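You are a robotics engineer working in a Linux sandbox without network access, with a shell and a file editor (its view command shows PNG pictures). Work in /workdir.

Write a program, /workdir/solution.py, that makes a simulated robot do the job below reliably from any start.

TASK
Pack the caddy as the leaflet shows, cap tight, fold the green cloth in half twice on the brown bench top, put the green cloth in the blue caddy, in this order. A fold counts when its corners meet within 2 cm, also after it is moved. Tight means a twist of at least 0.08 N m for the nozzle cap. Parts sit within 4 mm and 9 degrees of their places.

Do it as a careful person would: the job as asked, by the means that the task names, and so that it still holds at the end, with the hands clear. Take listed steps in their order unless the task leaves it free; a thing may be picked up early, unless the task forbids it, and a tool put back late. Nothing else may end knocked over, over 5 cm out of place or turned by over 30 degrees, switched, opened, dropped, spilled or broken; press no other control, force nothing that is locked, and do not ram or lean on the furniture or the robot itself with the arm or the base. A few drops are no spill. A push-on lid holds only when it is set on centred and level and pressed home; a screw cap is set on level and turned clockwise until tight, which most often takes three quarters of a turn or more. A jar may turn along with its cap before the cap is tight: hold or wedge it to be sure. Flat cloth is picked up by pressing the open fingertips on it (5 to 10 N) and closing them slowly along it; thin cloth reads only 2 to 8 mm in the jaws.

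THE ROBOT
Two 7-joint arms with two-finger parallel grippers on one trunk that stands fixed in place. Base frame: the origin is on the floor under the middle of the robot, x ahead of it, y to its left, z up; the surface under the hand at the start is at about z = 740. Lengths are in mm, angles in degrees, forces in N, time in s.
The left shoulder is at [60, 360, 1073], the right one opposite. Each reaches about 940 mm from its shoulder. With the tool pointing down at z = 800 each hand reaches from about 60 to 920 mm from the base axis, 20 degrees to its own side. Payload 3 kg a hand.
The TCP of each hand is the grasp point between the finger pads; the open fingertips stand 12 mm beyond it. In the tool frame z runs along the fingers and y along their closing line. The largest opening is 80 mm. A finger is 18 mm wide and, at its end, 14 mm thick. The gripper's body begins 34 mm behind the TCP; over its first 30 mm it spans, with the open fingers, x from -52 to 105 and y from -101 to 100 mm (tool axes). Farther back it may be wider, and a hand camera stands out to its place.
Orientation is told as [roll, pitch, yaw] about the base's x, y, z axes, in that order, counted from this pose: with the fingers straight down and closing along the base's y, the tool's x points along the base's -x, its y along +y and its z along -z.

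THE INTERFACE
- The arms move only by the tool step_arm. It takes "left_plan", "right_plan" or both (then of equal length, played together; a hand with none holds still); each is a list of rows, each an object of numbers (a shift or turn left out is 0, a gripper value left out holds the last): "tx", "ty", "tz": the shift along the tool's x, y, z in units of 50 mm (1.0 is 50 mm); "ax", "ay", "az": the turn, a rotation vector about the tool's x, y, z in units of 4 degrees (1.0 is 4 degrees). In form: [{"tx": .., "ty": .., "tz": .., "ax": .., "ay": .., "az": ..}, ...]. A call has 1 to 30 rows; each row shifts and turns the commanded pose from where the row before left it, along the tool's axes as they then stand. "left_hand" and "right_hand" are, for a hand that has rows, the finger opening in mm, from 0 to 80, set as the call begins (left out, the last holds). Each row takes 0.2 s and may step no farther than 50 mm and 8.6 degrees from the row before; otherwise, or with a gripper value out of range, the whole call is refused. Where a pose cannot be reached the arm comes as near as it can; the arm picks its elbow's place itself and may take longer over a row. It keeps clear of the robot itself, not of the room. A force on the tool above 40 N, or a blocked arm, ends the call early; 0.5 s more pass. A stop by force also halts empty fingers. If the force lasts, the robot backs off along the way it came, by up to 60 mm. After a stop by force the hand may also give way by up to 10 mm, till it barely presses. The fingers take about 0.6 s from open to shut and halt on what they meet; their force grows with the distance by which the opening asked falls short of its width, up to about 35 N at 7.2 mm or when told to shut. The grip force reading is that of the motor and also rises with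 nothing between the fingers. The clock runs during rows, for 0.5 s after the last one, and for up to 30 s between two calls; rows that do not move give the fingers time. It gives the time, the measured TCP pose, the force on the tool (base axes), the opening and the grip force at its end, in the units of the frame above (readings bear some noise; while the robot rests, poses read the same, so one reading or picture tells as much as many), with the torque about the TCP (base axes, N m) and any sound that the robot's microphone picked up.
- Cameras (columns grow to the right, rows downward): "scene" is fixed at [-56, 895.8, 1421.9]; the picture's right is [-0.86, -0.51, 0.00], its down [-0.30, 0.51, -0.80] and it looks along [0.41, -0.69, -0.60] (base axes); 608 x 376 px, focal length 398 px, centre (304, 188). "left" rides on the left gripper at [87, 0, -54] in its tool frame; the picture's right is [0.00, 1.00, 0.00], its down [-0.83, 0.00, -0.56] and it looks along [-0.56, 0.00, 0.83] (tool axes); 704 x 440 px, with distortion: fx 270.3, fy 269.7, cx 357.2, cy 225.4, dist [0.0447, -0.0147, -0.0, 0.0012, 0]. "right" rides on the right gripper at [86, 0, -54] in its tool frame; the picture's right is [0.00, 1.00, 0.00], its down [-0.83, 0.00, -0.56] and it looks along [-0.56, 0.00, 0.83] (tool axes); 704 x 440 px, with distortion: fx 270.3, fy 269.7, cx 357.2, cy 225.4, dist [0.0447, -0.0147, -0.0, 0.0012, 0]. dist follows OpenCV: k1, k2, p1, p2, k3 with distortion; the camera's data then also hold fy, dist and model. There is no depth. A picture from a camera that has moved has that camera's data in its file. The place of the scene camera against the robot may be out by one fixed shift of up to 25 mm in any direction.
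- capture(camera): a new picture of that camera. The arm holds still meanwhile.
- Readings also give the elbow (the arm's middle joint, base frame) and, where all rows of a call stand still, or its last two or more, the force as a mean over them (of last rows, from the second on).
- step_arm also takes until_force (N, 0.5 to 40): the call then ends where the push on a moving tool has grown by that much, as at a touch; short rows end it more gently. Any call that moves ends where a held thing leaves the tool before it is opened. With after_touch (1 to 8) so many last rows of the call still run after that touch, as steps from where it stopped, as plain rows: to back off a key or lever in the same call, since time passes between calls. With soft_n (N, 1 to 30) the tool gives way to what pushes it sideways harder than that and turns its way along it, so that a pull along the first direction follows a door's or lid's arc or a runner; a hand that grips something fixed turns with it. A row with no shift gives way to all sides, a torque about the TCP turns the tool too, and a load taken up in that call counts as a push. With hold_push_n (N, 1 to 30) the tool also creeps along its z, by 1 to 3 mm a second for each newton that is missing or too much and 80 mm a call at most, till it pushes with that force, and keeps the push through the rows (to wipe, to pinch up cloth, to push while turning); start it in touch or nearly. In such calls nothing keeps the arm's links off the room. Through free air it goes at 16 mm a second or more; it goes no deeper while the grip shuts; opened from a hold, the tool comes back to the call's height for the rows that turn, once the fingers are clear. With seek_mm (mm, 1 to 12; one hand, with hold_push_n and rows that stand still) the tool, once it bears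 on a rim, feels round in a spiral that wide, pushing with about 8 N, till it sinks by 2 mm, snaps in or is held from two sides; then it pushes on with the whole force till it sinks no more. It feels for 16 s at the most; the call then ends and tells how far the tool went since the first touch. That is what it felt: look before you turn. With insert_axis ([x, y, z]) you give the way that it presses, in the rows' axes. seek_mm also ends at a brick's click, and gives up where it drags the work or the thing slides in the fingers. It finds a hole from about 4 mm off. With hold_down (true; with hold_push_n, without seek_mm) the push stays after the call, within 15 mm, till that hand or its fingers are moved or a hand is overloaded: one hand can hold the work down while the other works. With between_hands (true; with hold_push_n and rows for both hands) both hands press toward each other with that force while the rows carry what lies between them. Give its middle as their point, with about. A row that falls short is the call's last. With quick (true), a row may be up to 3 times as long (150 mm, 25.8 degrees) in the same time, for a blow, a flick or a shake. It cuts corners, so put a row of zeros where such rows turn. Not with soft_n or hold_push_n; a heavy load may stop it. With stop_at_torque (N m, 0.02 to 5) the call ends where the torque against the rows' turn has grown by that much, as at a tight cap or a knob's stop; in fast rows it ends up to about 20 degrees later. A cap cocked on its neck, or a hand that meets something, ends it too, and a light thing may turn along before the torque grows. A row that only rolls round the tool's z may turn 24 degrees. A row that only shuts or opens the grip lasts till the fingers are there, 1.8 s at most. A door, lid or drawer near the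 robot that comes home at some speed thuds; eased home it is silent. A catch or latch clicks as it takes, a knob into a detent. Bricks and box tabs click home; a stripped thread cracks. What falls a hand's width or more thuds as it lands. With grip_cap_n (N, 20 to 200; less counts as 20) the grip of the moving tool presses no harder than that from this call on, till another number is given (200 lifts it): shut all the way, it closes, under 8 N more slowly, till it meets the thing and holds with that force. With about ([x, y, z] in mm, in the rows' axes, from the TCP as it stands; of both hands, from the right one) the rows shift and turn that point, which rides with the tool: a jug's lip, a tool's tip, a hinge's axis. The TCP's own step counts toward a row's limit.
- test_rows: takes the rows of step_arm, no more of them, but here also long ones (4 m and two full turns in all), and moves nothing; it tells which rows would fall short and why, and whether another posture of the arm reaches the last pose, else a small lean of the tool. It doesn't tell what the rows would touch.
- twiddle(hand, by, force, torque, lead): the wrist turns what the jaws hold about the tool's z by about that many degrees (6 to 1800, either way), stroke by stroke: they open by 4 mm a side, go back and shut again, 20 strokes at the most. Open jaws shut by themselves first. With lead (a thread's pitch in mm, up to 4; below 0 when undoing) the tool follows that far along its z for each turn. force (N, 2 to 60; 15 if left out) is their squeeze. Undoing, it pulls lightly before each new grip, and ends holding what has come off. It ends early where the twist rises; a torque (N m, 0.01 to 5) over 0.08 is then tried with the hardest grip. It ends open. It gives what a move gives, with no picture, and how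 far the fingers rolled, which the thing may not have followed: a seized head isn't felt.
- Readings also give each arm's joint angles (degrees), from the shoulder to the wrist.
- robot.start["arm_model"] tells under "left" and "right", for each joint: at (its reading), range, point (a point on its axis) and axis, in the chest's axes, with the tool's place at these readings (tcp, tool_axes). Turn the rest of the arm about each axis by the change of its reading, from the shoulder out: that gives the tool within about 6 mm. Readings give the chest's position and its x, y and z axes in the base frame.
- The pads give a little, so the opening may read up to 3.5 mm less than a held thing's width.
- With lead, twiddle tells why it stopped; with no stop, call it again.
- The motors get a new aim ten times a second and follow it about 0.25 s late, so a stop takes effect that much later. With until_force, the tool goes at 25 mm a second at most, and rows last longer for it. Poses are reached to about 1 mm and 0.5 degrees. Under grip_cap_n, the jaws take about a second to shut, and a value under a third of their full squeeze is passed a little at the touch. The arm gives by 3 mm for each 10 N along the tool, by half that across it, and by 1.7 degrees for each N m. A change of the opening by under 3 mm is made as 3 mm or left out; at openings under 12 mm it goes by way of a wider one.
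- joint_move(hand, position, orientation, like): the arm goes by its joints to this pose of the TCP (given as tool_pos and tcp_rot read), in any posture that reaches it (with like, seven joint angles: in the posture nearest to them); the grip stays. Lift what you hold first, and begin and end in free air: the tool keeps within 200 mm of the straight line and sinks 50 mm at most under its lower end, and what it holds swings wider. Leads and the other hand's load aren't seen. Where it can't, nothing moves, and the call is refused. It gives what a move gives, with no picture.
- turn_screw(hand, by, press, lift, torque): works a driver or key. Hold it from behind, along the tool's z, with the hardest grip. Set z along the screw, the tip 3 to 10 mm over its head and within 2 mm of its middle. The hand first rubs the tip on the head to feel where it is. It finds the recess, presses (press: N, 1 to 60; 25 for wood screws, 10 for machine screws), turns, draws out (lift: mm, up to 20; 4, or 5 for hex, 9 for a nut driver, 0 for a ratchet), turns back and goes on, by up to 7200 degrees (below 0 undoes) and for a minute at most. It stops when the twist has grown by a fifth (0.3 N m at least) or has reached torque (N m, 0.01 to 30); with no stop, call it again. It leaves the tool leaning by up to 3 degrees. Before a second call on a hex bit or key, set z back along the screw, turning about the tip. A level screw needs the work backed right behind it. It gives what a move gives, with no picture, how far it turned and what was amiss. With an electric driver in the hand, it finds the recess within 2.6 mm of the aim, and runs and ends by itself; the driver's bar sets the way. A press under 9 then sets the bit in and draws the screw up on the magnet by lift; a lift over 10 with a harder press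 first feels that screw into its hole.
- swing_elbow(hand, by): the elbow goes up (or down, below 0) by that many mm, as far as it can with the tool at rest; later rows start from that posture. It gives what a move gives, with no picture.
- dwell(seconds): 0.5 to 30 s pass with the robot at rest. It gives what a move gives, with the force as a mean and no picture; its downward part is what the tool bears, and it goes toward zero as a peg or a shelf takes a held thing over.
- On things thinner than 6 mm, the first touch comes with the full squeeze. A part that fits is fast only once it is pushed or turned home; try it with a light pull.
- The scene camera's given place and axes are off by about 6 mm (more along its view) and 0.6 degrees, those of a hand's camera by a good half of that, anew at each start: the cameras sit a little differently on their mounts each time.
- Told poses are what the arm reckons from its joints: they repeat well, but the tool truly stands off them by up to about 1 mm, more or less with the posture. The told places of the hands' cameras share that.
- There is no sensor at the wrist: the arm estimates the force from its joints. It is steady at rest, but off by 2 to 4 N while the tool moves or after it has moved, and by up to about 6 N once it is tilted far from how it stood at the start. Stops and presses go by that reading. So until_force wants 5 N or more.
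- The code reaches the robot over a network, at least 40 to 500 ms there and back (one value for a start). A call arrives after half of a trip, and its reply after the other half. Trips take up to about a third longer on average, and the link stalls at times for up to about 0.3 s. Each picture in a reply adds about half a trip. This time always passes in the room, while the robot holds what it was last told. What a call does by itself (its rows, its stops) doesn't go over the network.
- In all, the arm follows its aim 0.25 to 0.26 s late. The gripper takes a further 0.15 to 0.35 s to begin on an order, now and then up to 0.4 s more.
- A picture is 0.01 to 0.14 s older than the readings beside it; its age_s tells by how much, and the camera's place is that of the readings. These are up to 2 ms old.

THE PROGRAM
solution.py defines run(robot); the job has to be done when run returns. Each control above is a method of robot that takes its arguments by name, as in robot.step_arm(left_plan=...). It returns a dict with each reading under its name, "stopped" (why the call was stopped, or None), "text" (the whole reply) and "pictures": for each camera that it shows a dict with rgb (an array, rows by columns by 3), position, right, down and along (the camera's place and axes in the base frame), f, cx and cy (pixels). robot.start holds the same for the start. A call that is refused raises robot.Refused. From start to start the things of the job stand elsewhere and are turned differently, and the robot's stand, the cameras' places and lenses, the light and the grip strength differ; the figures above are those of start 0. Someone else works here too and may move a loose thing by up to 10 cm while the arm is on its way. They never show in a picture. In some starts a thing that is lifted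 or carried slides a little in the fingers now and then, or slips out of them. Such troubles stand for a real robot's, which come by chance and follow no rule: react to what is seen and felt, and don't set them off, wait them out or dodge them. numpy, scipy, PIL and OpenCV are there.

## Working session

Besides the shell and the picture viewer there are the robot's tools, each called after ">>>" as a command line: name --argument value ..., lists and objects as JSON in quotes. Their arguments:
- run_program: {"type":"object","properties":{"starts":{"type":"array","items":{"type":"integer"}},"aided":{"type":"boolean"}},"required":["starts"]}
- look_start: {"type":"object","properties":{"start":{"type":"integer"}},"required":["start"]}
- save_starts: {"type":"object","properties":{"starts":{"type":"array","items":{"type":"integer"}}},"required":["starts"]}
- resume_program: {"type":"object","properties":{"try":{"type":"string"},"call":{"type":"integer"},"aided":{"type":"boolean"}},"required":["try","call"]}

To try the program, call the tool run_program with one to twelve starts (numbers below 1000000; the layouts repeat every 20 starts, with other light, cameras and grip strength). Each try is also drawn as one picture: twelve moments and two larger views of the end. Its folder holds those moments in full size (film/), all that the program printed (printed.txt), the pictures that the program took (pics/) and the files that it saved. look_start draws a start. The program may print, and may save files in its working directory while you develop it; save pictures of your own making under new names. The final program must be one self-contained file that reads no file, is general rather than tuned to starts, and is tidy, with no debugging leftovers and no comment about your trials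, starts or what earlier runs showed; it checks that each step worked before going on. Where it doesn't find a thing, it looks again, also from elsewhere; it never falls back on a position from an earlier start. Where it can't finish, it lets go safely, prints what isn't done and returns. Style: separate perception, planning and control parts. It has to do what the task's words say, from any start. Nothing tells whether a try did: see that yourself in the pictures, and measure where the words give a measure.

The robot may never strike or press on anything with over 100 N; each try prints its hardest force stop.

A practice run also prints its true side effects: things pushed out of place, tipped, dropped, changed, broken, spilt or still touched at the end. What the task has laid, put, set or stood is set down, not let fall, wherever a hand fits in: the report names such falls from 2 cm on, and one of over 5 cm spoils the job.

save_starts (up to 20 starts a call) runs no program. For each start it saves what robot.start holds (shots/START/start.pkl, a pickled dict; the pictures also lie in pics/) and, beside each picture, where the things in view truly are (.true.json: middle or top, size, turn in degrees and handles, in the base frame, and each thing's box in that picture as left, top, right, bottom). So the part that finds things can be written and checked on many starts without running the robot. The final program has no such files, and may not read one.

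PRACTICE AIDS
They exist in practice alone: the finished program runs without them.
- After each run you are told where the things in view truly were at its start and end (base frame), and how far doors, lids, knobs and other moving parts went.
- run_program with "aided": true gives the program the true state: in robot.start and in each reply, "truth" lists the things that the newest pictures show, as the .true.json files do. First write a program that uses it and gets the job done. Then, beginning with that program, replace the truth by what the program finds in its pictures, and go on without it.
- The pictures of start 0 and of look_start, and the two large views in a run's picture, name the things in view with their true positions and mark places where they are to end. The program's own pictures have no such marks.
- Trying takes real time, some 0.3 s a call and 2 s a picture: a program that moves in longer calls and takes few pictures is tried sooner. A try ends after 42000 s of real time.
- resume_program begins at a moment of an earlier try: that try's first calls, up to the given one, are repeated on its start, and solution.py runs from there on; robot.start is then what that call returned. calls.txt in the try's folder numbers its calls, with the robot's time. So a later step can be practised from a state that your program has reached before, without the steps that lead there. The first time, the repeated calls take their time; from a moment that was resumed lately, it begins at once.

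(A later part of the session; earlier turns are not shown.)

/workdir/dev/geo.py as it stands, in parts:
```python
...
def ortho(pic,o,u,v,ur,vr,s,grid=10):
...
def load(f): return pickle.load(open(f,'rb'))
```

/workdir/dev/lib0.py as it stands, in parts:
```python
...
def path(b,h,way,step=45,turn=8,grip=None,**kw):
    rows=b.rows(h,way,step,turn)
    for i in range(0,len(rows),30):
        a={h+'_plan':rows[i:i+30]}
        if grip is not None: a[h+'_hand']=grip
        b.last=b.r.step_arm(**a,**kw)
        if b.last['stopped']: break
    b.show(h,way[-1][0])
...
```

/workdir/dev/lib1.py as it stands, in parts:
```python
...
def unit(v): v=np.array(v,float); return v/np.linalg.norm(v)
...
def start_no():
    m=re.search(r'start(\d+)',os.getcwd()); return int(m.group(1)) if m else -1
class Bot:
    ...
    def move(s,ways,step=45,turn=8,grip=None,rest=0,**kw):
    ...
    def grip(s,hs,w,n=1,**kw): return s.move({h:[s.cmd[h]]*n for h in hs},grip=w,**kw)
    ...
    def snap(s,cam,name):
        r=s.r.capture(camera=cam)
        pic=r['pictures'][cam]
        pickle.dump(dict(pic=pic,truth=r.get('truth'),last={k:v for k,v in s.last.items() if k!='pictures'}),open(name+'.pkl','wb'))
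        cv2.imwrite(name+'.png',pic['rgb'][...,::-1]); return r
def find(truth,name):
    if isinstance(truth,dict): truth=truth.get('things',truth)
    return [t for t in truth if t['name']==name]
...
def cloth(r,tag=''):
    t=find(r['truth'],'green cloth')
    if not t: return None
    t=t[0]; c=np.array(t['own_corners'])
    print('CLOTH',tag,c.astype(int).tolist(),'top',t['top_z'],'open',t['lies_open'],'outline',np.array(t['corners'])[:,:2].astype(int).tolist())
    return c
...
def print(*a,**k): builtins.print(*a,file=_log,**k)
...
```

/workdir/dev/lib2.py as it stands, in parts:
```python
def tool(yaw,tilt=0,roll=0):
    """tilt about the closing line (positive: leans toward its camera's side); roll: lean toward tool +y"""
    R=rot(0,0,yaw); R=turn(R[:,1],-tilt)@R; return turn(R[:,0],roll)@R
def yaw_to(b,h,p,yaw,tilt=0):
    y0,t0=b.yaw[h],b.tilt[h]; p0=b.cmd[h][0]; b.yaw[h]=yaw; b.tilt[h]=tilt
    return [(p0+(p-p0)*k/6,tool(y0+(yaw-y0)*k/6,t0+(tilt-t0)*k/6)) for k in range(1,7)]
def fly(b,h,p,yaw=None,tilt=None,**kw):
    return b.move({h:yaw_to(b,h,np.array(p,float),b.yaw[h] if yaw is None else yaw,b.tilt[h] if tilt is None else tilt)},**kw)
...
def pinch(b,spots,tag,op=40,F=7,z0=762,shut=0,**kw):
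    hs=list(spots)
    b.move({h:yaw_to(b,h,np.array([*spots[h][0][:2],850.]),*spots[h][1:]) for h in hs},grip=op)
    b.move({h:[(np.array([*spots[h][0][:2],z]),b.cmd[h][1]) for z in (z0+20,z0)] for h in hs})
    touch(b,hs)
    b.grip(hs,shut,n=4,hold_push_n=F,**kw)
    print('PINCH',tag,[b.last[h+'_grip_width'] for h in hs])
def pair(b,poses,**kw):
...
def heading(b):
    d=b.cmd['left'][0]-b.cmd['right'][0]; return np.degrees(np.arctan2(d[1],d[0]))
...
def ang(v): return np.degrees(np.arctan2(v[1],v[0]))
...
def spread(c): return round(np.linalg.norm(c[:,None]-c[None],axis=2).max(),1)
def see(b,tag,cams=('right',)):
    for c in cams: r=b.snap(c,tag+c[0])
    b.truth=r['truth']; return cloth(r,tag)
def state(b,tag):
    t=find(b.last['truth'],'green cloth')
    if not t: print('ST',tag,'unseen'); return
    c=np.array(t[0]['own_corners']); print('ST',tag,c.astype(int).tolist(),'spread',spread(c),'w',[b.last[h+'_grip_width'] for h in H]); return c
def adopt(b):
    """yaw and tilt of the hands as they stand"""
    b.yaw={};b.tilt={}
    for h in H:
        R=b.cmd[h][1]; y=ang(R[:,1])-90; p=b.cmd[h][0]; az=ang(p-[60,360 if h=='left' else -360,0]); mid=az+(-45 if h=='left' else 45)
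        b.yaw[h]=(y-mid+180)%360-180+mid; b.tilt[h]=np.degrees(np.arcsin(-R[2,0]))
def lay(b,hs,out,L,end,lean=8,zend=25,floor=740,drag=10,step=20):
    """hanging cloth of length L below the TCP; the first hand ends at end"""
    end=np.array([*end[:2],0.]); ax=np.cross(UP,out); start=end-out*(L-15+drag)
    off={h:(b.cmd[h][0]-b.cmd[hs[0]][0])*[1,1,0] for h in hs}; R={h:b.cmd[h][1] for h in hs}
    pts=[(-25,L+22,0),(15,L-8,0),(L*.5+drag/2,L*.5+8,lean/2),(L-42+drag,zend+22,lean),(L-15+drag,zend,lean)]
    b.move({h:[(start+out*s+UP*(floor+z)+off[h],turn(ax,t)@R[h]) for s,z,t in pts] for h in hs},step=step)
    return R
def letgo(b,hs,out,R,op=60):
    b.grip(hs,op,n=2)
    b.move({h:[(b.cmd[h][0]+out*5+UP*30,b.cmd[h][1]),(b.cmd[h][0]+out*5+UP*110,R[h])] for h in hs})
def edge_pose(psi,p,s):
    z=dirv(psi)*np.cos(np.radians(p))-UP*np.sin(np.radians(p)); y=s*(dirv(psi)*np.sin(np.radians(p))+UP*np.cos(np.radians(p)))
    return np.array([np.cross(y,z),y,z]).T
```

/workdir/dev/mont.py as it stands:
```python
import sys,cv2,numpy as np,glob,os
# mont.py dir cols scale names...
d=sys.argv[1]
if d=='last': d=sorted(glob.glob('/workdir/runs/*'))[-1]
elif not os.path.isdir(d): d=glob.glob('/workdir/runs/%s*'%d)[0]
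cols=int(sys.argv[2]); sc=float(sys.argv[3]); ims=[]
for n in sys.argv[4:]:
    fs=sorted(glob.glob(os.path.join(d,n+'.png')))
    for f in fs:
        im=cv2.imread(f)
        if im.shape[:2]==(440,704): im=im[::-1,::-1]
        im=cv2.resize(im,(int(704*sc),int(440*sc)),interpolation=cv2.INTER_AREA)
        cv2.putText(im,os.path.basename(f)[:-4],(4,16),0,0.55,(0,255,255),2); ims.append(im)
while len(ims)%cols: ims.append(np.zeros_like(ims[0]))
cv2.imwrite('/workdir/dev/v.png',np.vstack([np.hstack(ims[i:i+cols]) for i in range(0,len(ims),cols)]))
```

```bash
cd /workdir; cat dev/e11.py; ls runs dev
```

```text
def tool(yaw,tilt=0):
    """tilt about the closing line; positive: the hand leans toward its camera's side"""
    R=rot(0,0,yaw); return turn(R[:,1],-tilt)@R
def yaw_to(b,h,p,yaw,tilt=0):
    y0,t0=b.yaw[h],b.tilt[h]; p0=b.cmd[h][0]; b.yaw[h]=yaw; b.tilt[h]=tilt
    return [(p0+(p-p0)*k/6,tool(y0+(yaw-y0)*k/6,t0+(tilt-t0)*k/6)) for k in range(1,7)]
def touch(b,hs):
    for h in hs: b.go(h,b.cmd[h][0]-UP*20,step=1.5,until_force=5)
def pinch(b,spots,tag,op=40,F=7,z0=762,**kw):
    hs=list(spots)
    b.move({h:yaw_to(b,h,np.array([*spots[h][0][:2],860.]),*spots[h][1:]) for h in hs},grip=op)
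    b.move({h:[(np.array([*spots[h][0][:2],z]),b.cmd[h][1]) for z in (785,z0)] for h in hs})
    touch(b,hs)
    b.grip(hs,0,n=5,hold_push_n=F,**kw)
    print('PINCH',tag,[b.last[h+'_grip_width'] for h in hs])
    for h in hs: b.snap(h,tag+h[0])
def pair(b,poses,**kw):
    d=b.cmd['left'][0]-b.cmd['right'][0]; W=np.linalg.norm(d[:2]); a0=np.degrees(np.arctan2(d[1],d[0]))
    p0=b.cmd['right'][0]; ways={h:[] for h in H}; R={h:b.cmd[h][1] for h in H}; ap=a0
    for p,a in poses:
        p=np.array(p,float); n=int(max(1,np.ceil(abs(a-ap)/5)))
        for k in range(1,n+1):
            q=p0+(p-p0)*k/n; ak=ap+(a-ap)*k/n; T=turn(UP,ak-a0)
            ways['right'].append((q,T@R['right'])); ways['left'].append((q+turn(UP,ak)@[W,0,0],T@R['left']))
        p0,ap=p,a
    for h in H: b.yaw[h]+=ap-a0
    b.move(ways,**kw)
def heading(b):
    d=b.cmd['left'][0]-b.cmd['right'][0]; return np.degrees(np.arctan2(d[1],d[0]))

def both(b,tag,hs=H):
    for h in hs: r=b.snap(h,tag+h[0])
    b.truth=r['truth']; return cloth(r,tag)
def lay(b,tag,out,L,end,lean,op,zend=25,floor=740,drag=10):
    """hanging cloth of length L below the TCP; the right hand ends at end"""
    end=np.array([*end,0.]); ax=np.cross(UP,out); start=end-out*(L-15+drag)
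    off=b.cmd['left'][0]-b.cmd['right'][0]; off[2]=0; R={h:b.cmd[h][1] for h in H}
    pts=[(-25,L+22,0),(15,L-8,0),(L*.5+drag/2,L*.5+8,lean/2),(L-42+drag,zend+22,lean),(L-15+drag,zend,lean)]
    b.move({h:[(start+out*s+UP*(floor+z)+off*(h=='left'),turn(ax,t)@R[h]) for s,z,t in pts] for h in H},step=20)
    both(b,tag+'0',['right'])
    b.grip(H,op,n=2)
    b.move({h:[(b.cmd[h][0]+out*5+UP*30,b.cmd[h][1]),(b.cmd[h][0]+out*5+UP*110,R[h])] for h in H})
    return both(b,tag+'1',['right'])
def mirror(P,Q):
    """line that best reflects the points P onto Q: (point, normal)"""
    P=np.array(P)[:,:2]; Q=np.array(Q)[:,:2]; o=(P.mean(0)+Q.mean(0))/2
    zp=(P-o)@[1,1j]; zq=(Q-o)@[1,1j]; a=np.angle((zp*zq).sum())/2; n=np.array([-np.sin(a),np.cos(a),0])
    return np.array([*o,741]),n*np.sign(n[:2]@(Q-P).mean(0))
def spread(c): return round(np.linalg.norm(c[:,None]-c[None],axis=2).max(),1)
def run(robot):
    b=Bot(robot); b.yaw={h:0 for h in H}; b.tilt={h:0 for h in H}
    n=start_no()//20
    op2,F,ins,lean,drag,op3,in3,F3=[(80,10,14,15,10,60,10,10),(70,10,14,15,10,60,20,10),(80,7,20,15,10,80,25,10),(80,14,14,30,10,70,25,7),
        (70,14,20,0,10,50,15,10),(80,10,20,15,30,80,35,10),(70,7,14,30,30,60,20,5),(80,10,28,15,10,40,10,10)][n%8]
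    A,B,C,D=cloth(robot.start)
    cad=[t for t in find(robot.start['truth'],'blue caddy') if 'top' in t][0]['top']; cx,cy=cad[0],cad[1]-35
    o,nx=mirror([A,B],[D,C]); u=np.cross(UP,nx); th=np.degrees(np.arctan2(u[1],u[0])); S=20
    pinch(b,{'right':(o-u*(160-S),th),'left':(o+u*(160-S),th)},'a0',50,8)
    xm=max(cx+15,510); y0=max(cy+190,60); W=np.linalg.norm(b.cmd['left'][0]-b.cmd['right'][0])
    p=b.cmd['right'][0]; a=heading(b); L=202
    pair(b,[([p[0],p[1],740+L+25],a),([xm-W/2,y0-25,740+L+25],0)],step=30,rest=2)
    A,B,C,D=lay(b,'a2',np.array([0,1.,0]),L,[xm-W/2,y0+185],8,60)
    print('FOLD1',B-C,A-D)
    far=(A+D)/2; near=(B+C)/2
    o,nx=mirror([near,B,C],[far,A,D]); 
    if nx[0]<0: nx=-nx
    ey=np.cross(UP,nx); th=np.degrees(np.arctan2(ey[1],ey[0])); e=abs((A+B-C-D)@ey)/4
    pinch(b,{'right':(o+ey*(e+ins),th,0),'left':(o+ey*(196-20),th,-14)},'b0',op2,F,775)
    p=b.cmd['right'][0]; a=heading(b); L=160
    pair(b,[([p[0],p[1],740+L+30],a),([660,p[1],740+L+30],90)],step=25,rest=4)
    both(b,'b1',['right'])
    c=lay(b,'b2',np.array([-1.,0,0]),L,[495-drag,p[1]],lean,60,28,drag=drag)
    print('FOLD2',spread(c),(c-c.mean(0))[:,:2].round().tolist())
    m=c.mean(0); ol=np.array(find(b.truth,'green cloth')[0]['corners']); ol=ol[np.argsort(ol[:,0])[:2]]; r,l=ol[np.argsort(ol[:,1])]
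    ey=unit(l-r); ex=np.cross(ey,UP); th=np.degrees(np.arctan2(ey[1],ey[0])); print('crease',r,l)
    pinch(b,{'right':(r+ey*18+ex*in3,th,0),'left':(l-ey*20+ex*in3,th,-14)},'c0',op3,F3,782)
    W=np.linalg.norm(b.cmd['left'][0]-b.cmd['right'][0])
    p=b.cmd['right'][0]; L=150; a=heading(b)
    pair(b,[([p[0]+30,p[1],810],a),([p[0]+100,p[1],740+L+70],a)],step=25)
    b.go('right',b.cmd['right'][0],turn(b.cmd['right'][1][:,1],-10)@b.cmd['right'][1])
    pair(b,[([cx-W/2,cy-45,740+L+70],0)],step=25,rest=3)
    both(b,'c1',['right'])
    c=lay(b,'c2',np.array([0,1.,0]),L,[cx-W/2,cy+100],5,40,30,746,5)
    print('FINAL',spread(c),(c-[cx,cy+35,0]).tolist())
dev:
e1.py
e10.py
e11.py
e12.py
e13.py
e14.py
e15.py
e2.py
e3.py
e4.py
e5.py
e6.py
e7.py
e8.py
e9.py
geo.py
lib0.py
lib1.py
lib2.py
m1.py
m_left0.png
m_left1.png
m_right0.png
m_right1.png
m_scene0.png
m_scene1.png
mont.py
mont2.py
v.png
v2.png

runs:
002_start0
003_start0
004_start0
004_start20
004_start40
005_start0
005_start100
005_start20
005_start40
005_start60
005_start80
006_start0
006_start20
006_start40
006_start60
007_start0
007_start13
007_start15
007_start7
008_start0
009_start0
009_start20
009_start40
009_start60
009_start80
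010_start0
011_start0
011_start100
011_start20
011_start40
011_start60
011_start80
012_start0
012_start100
012_start20
012_start40
012_start60
012_start80
013_start0
013_start100
013_start20
013_start40
013_start60
013_start80
014_start0
014_start113
014_start134
014_start155
014_start21
014_start44
014_start66
014_start87
015_start107
015_start27
015_start47
015_start67
015_start7
015_start87
016_start40
017_start0
018_start0
```

View /workdir/start0/pics/000_scene.png

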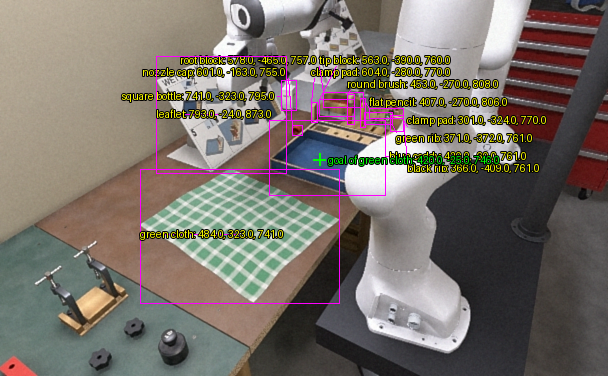

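```bash
cd /workdir; python3 - <<'E'
import json
t=json.load(open('shots/0/pics/000_scene.true.json')) if True else None
print(type(t))
for x in (t if isinstance(t,list) else t.get('things',t)): print(json.dumps(x))
E
python3 dev/mont.py 002 3 0.9 'top[0-5]'
```

```text
<class 'dict'>
{"name": "square bottle", "centre": [741.0, -323.0, 795.0], "size": [44.0, 44.0, 110.0], "yaw": -169.0, "tilt": 0, "foot_top_z": [740.0, 850.0], "box": [281, 80, 296, 110]}
{"name": "round brush", "centre": [453.0, -270.0, 808.0], "size": [22.0, 22.0, 126.0], "yaw": -90.0, "tilt": 0, "foot_top_z": [745.0, 871.0], "box": [347, 94, 354, 124]}
{"name": "flat pencil", "centre": [407.0, -270.0, 806.0], "size": [14.0, 8.0, 122.0], "yaw": -90.0, "tilt": 0, "foot_top_z": [745.0, 867.0], "box": [360, 98, 365, 127]}
{"name": "clamp pad", "centre": [301.0, -324.0, 770.0], "size": [40.0, 12.0, 60.0], "yaw": -11.0, "tilt": 0, "foot_top_z": [740.0, 800.0], "box": [390, 115, 403, 131]}
{"name": "clamp pad", "centre": [604.0, -280.0, 770.0], "size": [40.0, 12.0, 60.0], "yaw": -74.0, "tilt": 0, "foot_top_z": [740.0, 800.0], "box": [311, 102, 317, 122]}
{"name": "nozzle cap", "centre": [601.0, -163.0, 755.0], "size": [30.0, 30.0, 40.0], "yaw": -84.0, "tilt": 90, "foot_top_z": [740.0, 770.0], "box": [292, 125, 302, 135]}
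{"name": "green cloth", "centre": [484.0, 323.0, 741.0], "corners": [[262.0, 192.0, 741.0], [662.0, 142.0, 741.0], [698.0, 462.0, 741.0], [299.0, 512.0, 741.0]], "top_z": 741.0, "own_corners": [[299.0, 512.0, 741.0], [262.0, 192.0, 741.0], [662.0, 142.0, 741.0], [698.0, 462.0, 741.0]], "lies_open": 1.0, "box": [140, 169, 339, 303]}
{"name": "brown bench top", "top": [595.0, 135.0, 740.0], "size": [900.0, 680.0], "yaw": -90.0}
{"name": "blue caddy", "top": [420.0, -25.0, 746.0], "size": [214.0, 250.0], "yaw": -90.0}
{"name": "tip block", "centre": [563.0, -390.0, 760.0], "size": [51.0, 137.0, 40.0], "yaw": -90.0, "tilt": 0, "foot_top_z": [740.0, 780.0], "box": [319, 99, 354, 116]}
{"name": "root block", "centre": [578.0, -465.0, 757.0], "size": [20.0, 167.0, 34.0], "yaw": -90.0, "tilt": 0, "foot_top_z": [740.0, 774.0], "box": [323, 92, 363, 107]}
{"name": "green rib", "centre": [371.0, -372.0, 761.0], "size": [6.0, 155.0, 34.0], "yaw": -90.0, "tilt": 0, "foot_top_z": [744.0, 778.0], "box": [364, 112, 392, 124]}
{"name": "blue caddy", "centre": [420.0, -60.0, 761.0], "size": [296.0, 262.0, 42.0], "yaw": -90.0, "tilt": 0, "foot_top_z": [740.0, 782.0], "box": [269, 120, 385, 195]}
{"name": "leaflet", "centre": [793.0, -24.0, 873.0], "size": [420.0, 193.0, 265.0], "yaw": -90.0, "tilt": 0, "foot_top_z": [740.0, 1005.0], "box": [156, 56, 286, 173]}
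{"name": "black rib", "centre": [366.0, -409.0, 761.0], "size": [6.0, 144.0, 34.0], "yaw": -90.0, "tilt": 0, "foot_top_z": [744.0, 778.0], "box": [369, 108, 403, 118]}
{"name": "hinge bracket", "centre": [548.0, -520.0, 754.0], "size": [18.0, 76.0, 28.0], "yaw": -90.0, "tilt": 0, "foot_top_z": [740.0, 768.0]}
```

View /workdir/dev/v.png

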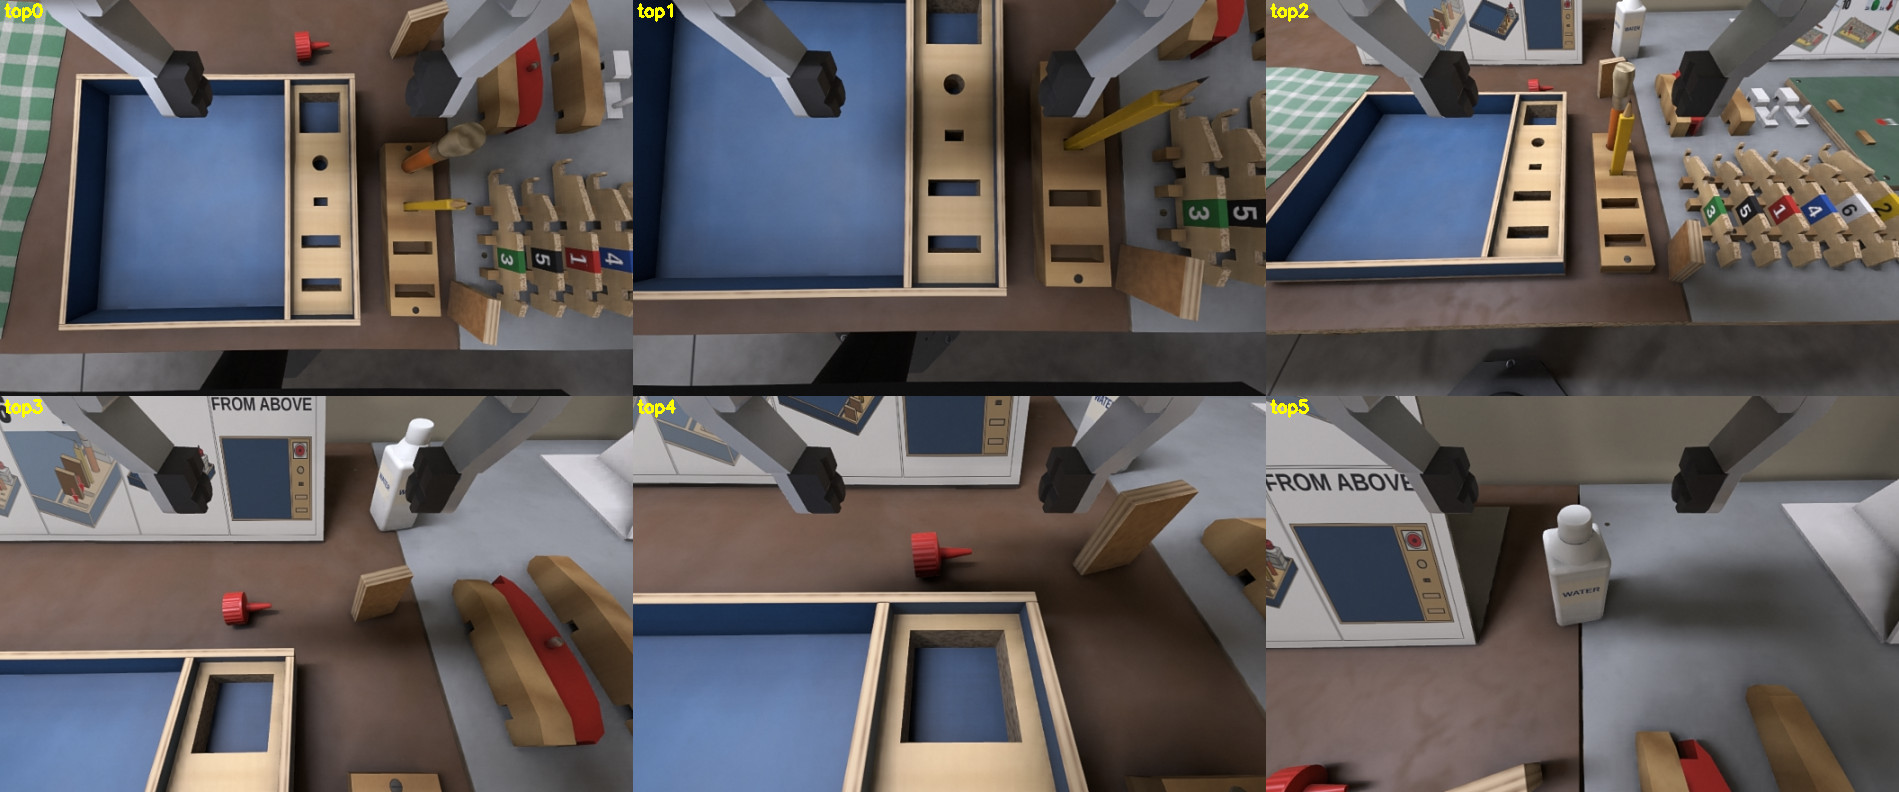

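```bash
cd /workdir; cat > dev/m2.py <<'E'
import sys; sys.path.insert(0,'dev')
from geo import *
ims=[]
for n in (0,12,5,14):
    s=load(f'shots/{n}/start.pkl'); pic=s['pictures']['scene']
    ims.append(ortho(pic,[0,0,740],[0,-1,0],[1,0,0],(-650,100),(-50,550),1.0,grid=20))
cv2.imwrite('dev/v.png',np.vstack([np.hstack(ims[:2]),np.hstack(ims[2:])]))
E
python3 dev/m2.py
```

```text
(no output)
```

View /workdir/dev/v.png

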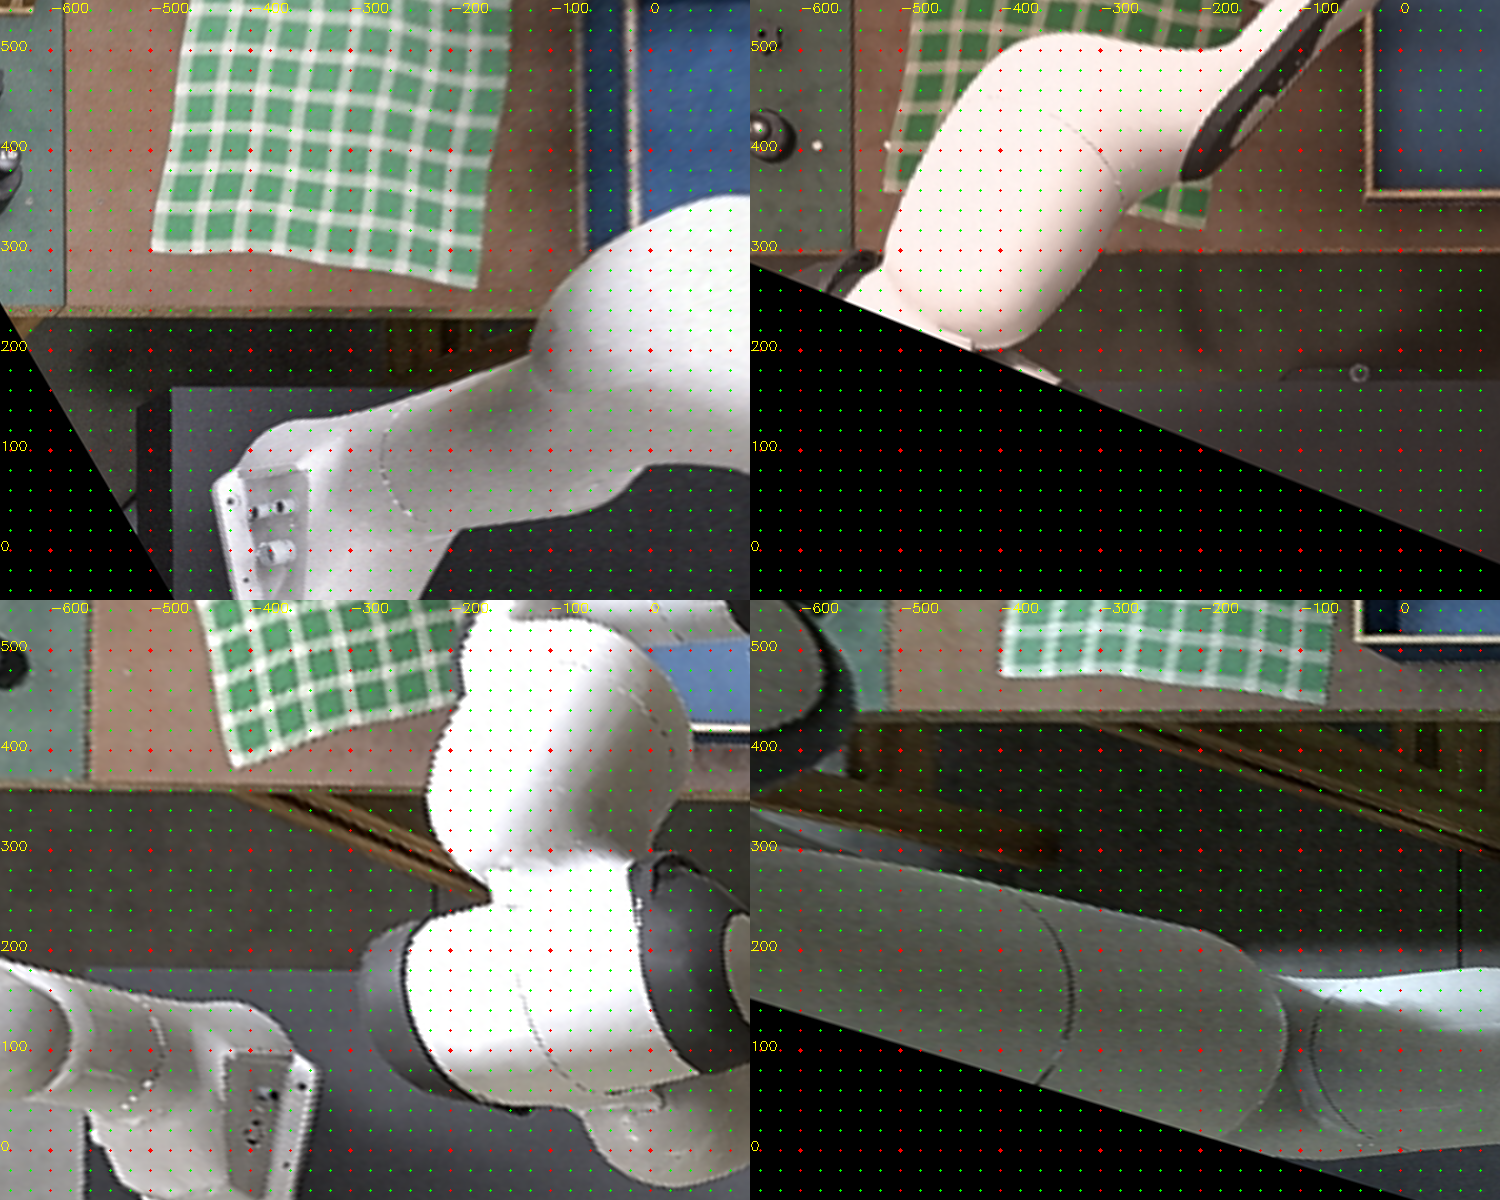

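```bash
cd /workdir
cat > dev/e16.py <<'E'
SG={'right':1,'left':-1}
def slerp(R,Q,t): return R@Rot.from_rotvec(Rot.from_matrix(R.T@Q).as_rotvec()*t).as_matrix()
def outline(b):
    t=find(b.last['truth'],'green cloth')[0]; return np.array(t['corners'])
def edge_clamp(b,spots,edge,tag,psi=80,p=45,z=744,op=64):
    hs=list(spots); R={h:edge_pose(psi*SG[h],p,SG[h]) for h in hs}
    b.move({h:yaw_to(b,h,np.array([max(edge+60,430),spots[h]-SG[h]*70,900.]),(psi-90)*SG[h]) for h in hs},grip=op)
    x=edge-15
    b.move({h:[(np.array([x,spots[h]-SG[h]*62,820.]),R[h]),(np.array([x,spots[h]-SG[h]*62,z]),R[h])] for h in hs})
    for h in hs: b.snap(h,tag+'0'+h[0])
    b.move({h:[(np.array([x,spots[h],z]),R[h])] for h in hs},step=20)
    b.grip(hs,0,n=4)
    print('CLAMP',tag,[b.last[h+'_grip_width'] for h in hs])
    for h in hs: b.snap(h,tag+'1'+h[0])
    state(b,tag)
def run(robot):
    b=Bot(robot); adopt(b); n=start_no()//20
    A,B,C,D=cloth(robot.start)
    cad=[t for t in find(robot.start['truth'],'blue caddy') if 'top' in t][0]['top']; cx,cy=cad[0],cad[1]-35; edge=cx-165
    o=(A+B+C+D)/4; u=unit(A+D-B-C); th=ang(u); hw=np.linalg.norm(A+D-B-C)/4; S=20
    pinch(b,{'right':(o-u*(hw-S),th),'left':(o+u*(hw-S),th)},'a0',50,8)
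    xm=edge-30+160; yk=cy+235; W=np.linalg.norm(b.cmd['left'][0]-b.cmd['right'][0])
    p=b.cmd['right'][0]; a=heading(b); L=202
    pair(b,[([p[0],p[1],740+L+25],a),([xm-W/2,yk-25,740+L+25],0)],step=30,rest=2)
    state(b,'hang')
    out=np.array([0,1.,0]); R=lay(b,H,out,L,[xm-W/2,yk+185]); state(b,'laid'); letgo(b,H,out,R)
    A,B,C,D=see(b,'a2',H); print('FOLD1',B-C,A-D)
    K=(B+C)/2; ol=outline(b); ol=ol[np.argsort(ol[:,0])[:2]]; E=ol[np.argmax(ol[:,1])]; print('K',K-[edge,cy,0],'E',E-[edge,cy,0])
    fly(b,'left',[max(edge+60,430),E[1]+90,900],10); fly(b,'right',[max(edge+60,430),K[1]-60,900],-10)
    edge_clamp(b,{'right':K[1]+14,'left':E[1]-14},edge,'b')
    y={h:b.cmd[h][0][1] for h in H}; Rh={h:tool(-90*SG[h],-45*SG[h]*SG[h]) for h in H}
    xs=max(420,edge+45)
    def both(pts,**kw): b.move({h:[(np.array([x,y[h],z]),b.cmd[h][1] if k is None else slerp(b.cmd[h][1],Rh[h],k)) for x,z,k in pts] for h in H},**kw)
    both([(edge-10,790,0),(edge+30,850,.4),(xs,950,1),(xs-30,1085,1)],step=30,rest=2)
    state(b,'hang2'); see(b,'b2',['scene'])
    both([(xs+10,1040,1),(xs+165,905,1)],step=20,rest=1)
    c=state(b,'out'); see(b,'b3',['scene','right'])
    K2=(c[0]+c[3])/2; print('K2',K2)
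    both([(xs+150,880,1),(xs+70,800,1),(K2[0]+14,762,1)],step=20,rest=1)
    state(b,'back'); see(b,'b4',['scene','right'])
    b.grip(H,40,n=2)
    b.move({h:[(b.cmd[h][0]+[-5,-SG[h]*25,25],b.cmd[h][1]),(b.cmd[h][0]+[-5,-SG[h]*50,110],b.cmd[h][1])] for h in H})
    c=see(b,'b5',['scene','right','left']); print('FOLD2',spread(c),(c-c.mean(0))[:,:2].round().tolist())
E
cat dev/lib1.py dev/lib2.py dev/e16.py > solution.py; python3 -c "
import sys; sys.argv=['x']; exec(open('solution.py').read())
for s in (1,-1): print(tool(-90*s,-45).round(2), edge_pose(80*s,45,s).round(2))
"; rm -f log.txt
```

```text
(no output)
```

>>> run_program --starts '[5,15,7,14]' --aided true

```text
start 5: the program crashed; ended at 60 s after 28 calls; force stops 3, the hardest at 122 N; side effects: wk cloth on the floor; picture: runs/019_start5/film.png
truly, at the start (base frame, mm): square bottle middle [686.0, -365.0, 795.0], turned -167.0 degrees; round brush middle [553.0, -370.0, 808.0], turned -90.0 degrees; flat pencil middle [507.0, -370.0, 806.0], turned -90.0 degrees; clamp pad middle [735.0, -253.0, 770.0], turned 56.0 degrees; clamp pad middle [360.0, -320.0, 770.0], turned -119.0 degrees; nozzle cap middle [609.0, -365.0, 755.0], turned -21.0 degrees; green cloth middle [602.0, 249.0, 741.0], its own corners [[359.0, 354.0, 741.0], [446.0, 45.0, 741.0], [835.0, 148.0, 741.0], [748.0, 458.0, 741.0]], 100% lying open; brown bench top top [695.0, 35.0, 740.0], turned -90.0 degrees; blue caddy top [520.0, -125.0, 746.0], turned -90.0 degrees; blue caddy middle [520.0, -160.0, 761.0], turned -90.0 degrees; green rib middle [471.0, -472.0, 761.0], turned -90.0 degrees; black rib middle [466.0, -509.0, 761.0], turned -90.0 degrees; red rib middle [477.0, -546.0, 761.0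], turned -90.0 degrees; blue rib middle [469.0, -583.0, 761.0], turned -90.0 degrees; tip block middle [663.0, -490.0, 760.0], turned -90.0 degrees; white rib middle [464.0, -620.0, 761.0], turned -90.0 degrees
truly, at the end (base frame, mm): square bottle middle [686.0, -365.0, 795.0], turned -167.0 degrees; round brush middle [553.0, -370.0, 808.0], turned -90.0 degrees; flat pencil middle [507.0, -370.0, 806.0], turned -90.0 degrees; clamp pad middle [735.0, -253.0, 770.0], turned 56.0 degrees; clamp pad middle [360.0, -320.0, 770.0], turned -119.0 degrees; nozzle cap middle [609.0, -365.0, 755.0], turned -21.0 degrees; brown bench top top [695.0, 35.0, 740.0], turned -90.0 degrees; blue caddy top [520.0, -125.0, 746.0], turned -90.0 degrees; star knob middle [555.0, 580.0, 750.0], turned -90.0 degrees; iron weight middle [455.0, 575.0, 770.0], turned -90.0 degrees; blue caddy middle [520.0, -160.0, 761.0], turned -90.0 degrees; star knob middle [555.0, 655.0, 750.0], turned -90.0 degrees
Traceback (most recent call last):
  File "solution.py", line 188, in run
    K2=(c[0]+c[3])/2; print('K2',K2)
        ~^^^
TypeError: 'NoneType' object is not subscriptable

start 15: the program ran to its end; ended at 59 s after 35 calls; force stops 2, the hardest at 76 N; side effects: wk cloth on the floor; picture: runs/019_start15/film.png
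truly, at the start (base frame, mm): square bottle middle [729.0, -273.0, 795.0], turned 113.0 degrees; round brush middle [603.0, -270.0, 808.0], turned -90.0 degrees; flat pencil middle [557.0, -270.0, 806.0], turned -90.0 degrees; clamp pad middle [422.0, -254.0, 770.0], turned -122.0 degrees; clamp pad middle [461.0, -320.0, 770.0], turned -52.0 degrees; nozzle cap middle [793.0, -132.0, 755.0], turned 25.0 degrees; green cloth middle [622.0, 318.0, 741.0], its own corners [[439.0, 509.0, 741.0], [398.0, 190.0, 741.0], [797.0, 135.0, 741.0], [838.0, 454.0, 741.0]], 100% lying open; brown bench top top [745.0, 135.0, 740.0], turned -90.0 degrees; blue caddy top [570.0, -25.0, 746.0], turned -90.0 degrees; green rib middle [521.0, -372.0, 761.0], turned -90.0 degrees; blue caddy middle [570.0, -60.0, 761.0], turned -90.0 degrees; black rib middle [516.0, -409.0, 761.0], turned -90.0 degrees; red rib middle [527.0, -446.0, 761.0], turned -90.0 degrees; blue rib middle [519.0, -483.0, 761.0], turned -90.0 degrees; white rib middle [514.0, -520.0, 761.0], turned -90.0 degrees; tip block middle [713.0, -390.0, 760.0], turned -90.0 degrees
truly, at the end (base frame, mm): square bottle middle [729.0, -273.0, 795.0], turned 113.0 degrees; round brush middle [603.0, -270.0, 808.0], turned -90.0 degrees; flat pencil middle [557.0, -270.0, 806.0], turned -90.0 degrees; clamp pad middle [461.0, -320.0, 770.0], turned -52.0 degrees; nozzle cap middle [793.0, -132.0, 755.0], turned 25.0 degrees; green cloth middle [265.0, 216.0, 16.0], its own corners [[356.0, 137.0, 1.0], [204.0, 164.0, 4.0], [223.0, 141.0, 3.0], [341.0, 104.0, 1.0]], 26% lying open; brown bench top top [745.0, 135.0, 740.0], turned -90.0 degrees; blue caddy top [488.0, -6.0, 746.0], turned -68.0 degrees; blue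 caddy middle [501.0, -39.0, 761.0], turned -68.0 degrees; iron weight middle [505.0, 675.0, 770.0], turned -90.0 degrees; star knob middle [605.0, 680.0, 750.0], turned -90.0 degrees; upright c-clamp middle [720.0, 648.0, 793.0], turned -90.0 degrees

start 7: the program ran to its end; ended at 75 s after 35 calls; force stops 1, the hardest at 67 N; side effects: wk cloth on the floor; picture: runs/019_start7/film.png
truly, at the start (base frame, mm): square bottle middle [681.0, -424.0, 795.0], turned -179.0 degrees; round brush middle [503.0, -420.0, 808.0], turned -90.0 degrees; flat pencil middle [457.0, -420.0, 806.0], turned -90.0 degrees; clamp pad middle [312.0, -386.0, 770.0], turned -76.0 degrees; clamp pad middle [664.0, -269.0, 770.0], turned 138.0 degrees; nozzle cap middle [662.0, -332.0, 755.0], turned -161.0 degrees; green cloth middle [566.0, 160.0, 741.0], its own corners [[352.0, 316.0, 741.0], [369.0, -5.0, 741.0], [771.0, 11.0, 741.0], [755.0, 332.0, 741.0]], 100% lying open; brown bench top top [645.0, -15.0, 740.0], turned -90.0 degrees; blue caddy top [470.0, -175.0, 746.0], turned -90.0 degrees; blue caddy middle [470.0, -210.0, 761.0], turned -90.0 degrees; green rib middle [421.0, -522.0, 761.0], turned -90.0 degrees; black rib middle [416.0, -559.0, 761.0], turned -90.0 degrees; red rib middle [427.0, -596.0, 761.0], turned -90.0 degrees; tip block middle [613.0, -540.0, 760.0], turned -90.0 degrees; blue rib middle [419.0, -633.0, 761.0], turned -90.0 degrees; root block middle [628.0, -615.0, 757.0], turned -90.0 degrees
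truly, at the end (base frame, mm): square bottle middle [681.0, -424.0, 795.0], turned -179.0 degrees; round brush middle [503.0, -420.0, 808.0], turned -90.0 degrees; flat pencil middle [457.0, -420.0, 806.0], turned -90.0 degrees; clamp pad middle [312.0, -386.0, 770.0], turned -76.0 degrees; clamp pad middle [664.0, -269.0, 770.0], turned 138.0 degrees; nozzle cap middle [662.0, -332.0, 755.0], turned -161.0 degrees; green cloth middle [274.0, 66.0, 26.0], its own corners [[223.0, 167.0, 1.0], [440.0, 93.0, 1.0], [136.0, 61.0, 69.0], [194.0, 134.0, 1.0]], 32% lying open; blue caddy top [470.0, -175.0, 746.0], turned -90.0 degrees; blue caddy middle [470.0, -210.0, 761.0], turned -90.0 degrees

start 14: the program ran to its end; ended at 62 s after 35 calls; force stops 2, the hardest at 110 N; side effects: wk cloth on the floor; picture: runs/019_start14/film.png
truly, at the start (base frame, mm): square bottle middle [821.0, -323.0, 795.0], turned -71.0 degrees; round brush middle [653.0, -370.0, 808.0], turned -90.0 degrees; flat pencil middle [607.0, -370.0, 806.0], turned -90.0 degrees; clamp pad middle [641.0, -409.0, 770.0], turned 3.0 degrees; clamp pad middle [469.0, -349.0, 770.0], turned 117.0 degrees; nozzle cap middle [748.0, -378.0, 755.0], turned -21.0 degrees; green cloth middle [668.0, 198.0, 741.0], its own corners [[478.0, 382.0, 741.0], [449.0, 62.0, 741.0], [850.0, 21.0, 741.0], [879.0, 342.0, 741.0]], 100% lying open; brown bench top top [795.0, 35.0, 740.0], turned -90.0 degrees; blue caddy top [620.0, -125.0, 746.0], turned -90.0 degrees; blue caddy middle [620.0, -160.0, 761.0], turned -90.0 degrees; green rib middle [571.0, -472.0, 761.0], turned -90.0 degrees; black rib middle [566.0, -509.0, 761.0], turned -90.0 degrees; red rib middle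 [576.0, -546.0, 761.0], turned -90.0 degrees; tip block middle [762.0, -491.0, 760.0], turned -90.0 degrees; blue rib middle [569.0, -583.0, 761.0], turned -90.0 degrees; white rib middle [564.0, -620.0, 761.0], turned -90.0 degrees
truly, at the end (base frame, mm): square bottle middle [821.0, -323.0, 795.0], turned -71.0 degrees; round brush middle [653.0, -370.0, 808.0], turned -90.0 degrees; flat pencil middle [607.0, -370.0, 806.0], turned -90.0 degrees; clamp pad middle [641.0, -409.0, 770.0], turned 3.0 degrees; clamp pad middle [469.0, -349.0, 770.0], turned 117.0 degrees; nozzle cap middle [748.0, -378.0, 755.0], turned -21.0 degrees; green cloth middle [275.0, 197.0, 15.0], its own corners [[389.0, 172.0, 1.0], [147.0, 150.0, 4.0], [131.0, 142.0, 47.0], [378.0, 134.0, 1.0]], 30% lying open; brown bench top top [795.0, 35.0, 740.0], turned -90.0 degrees; blue caddy top [620.0, -125.0, 746.0], turned -90.0 degrees; blue caddy middle [620.0, -160.0, 761.0], turned -90.0 degrees
```

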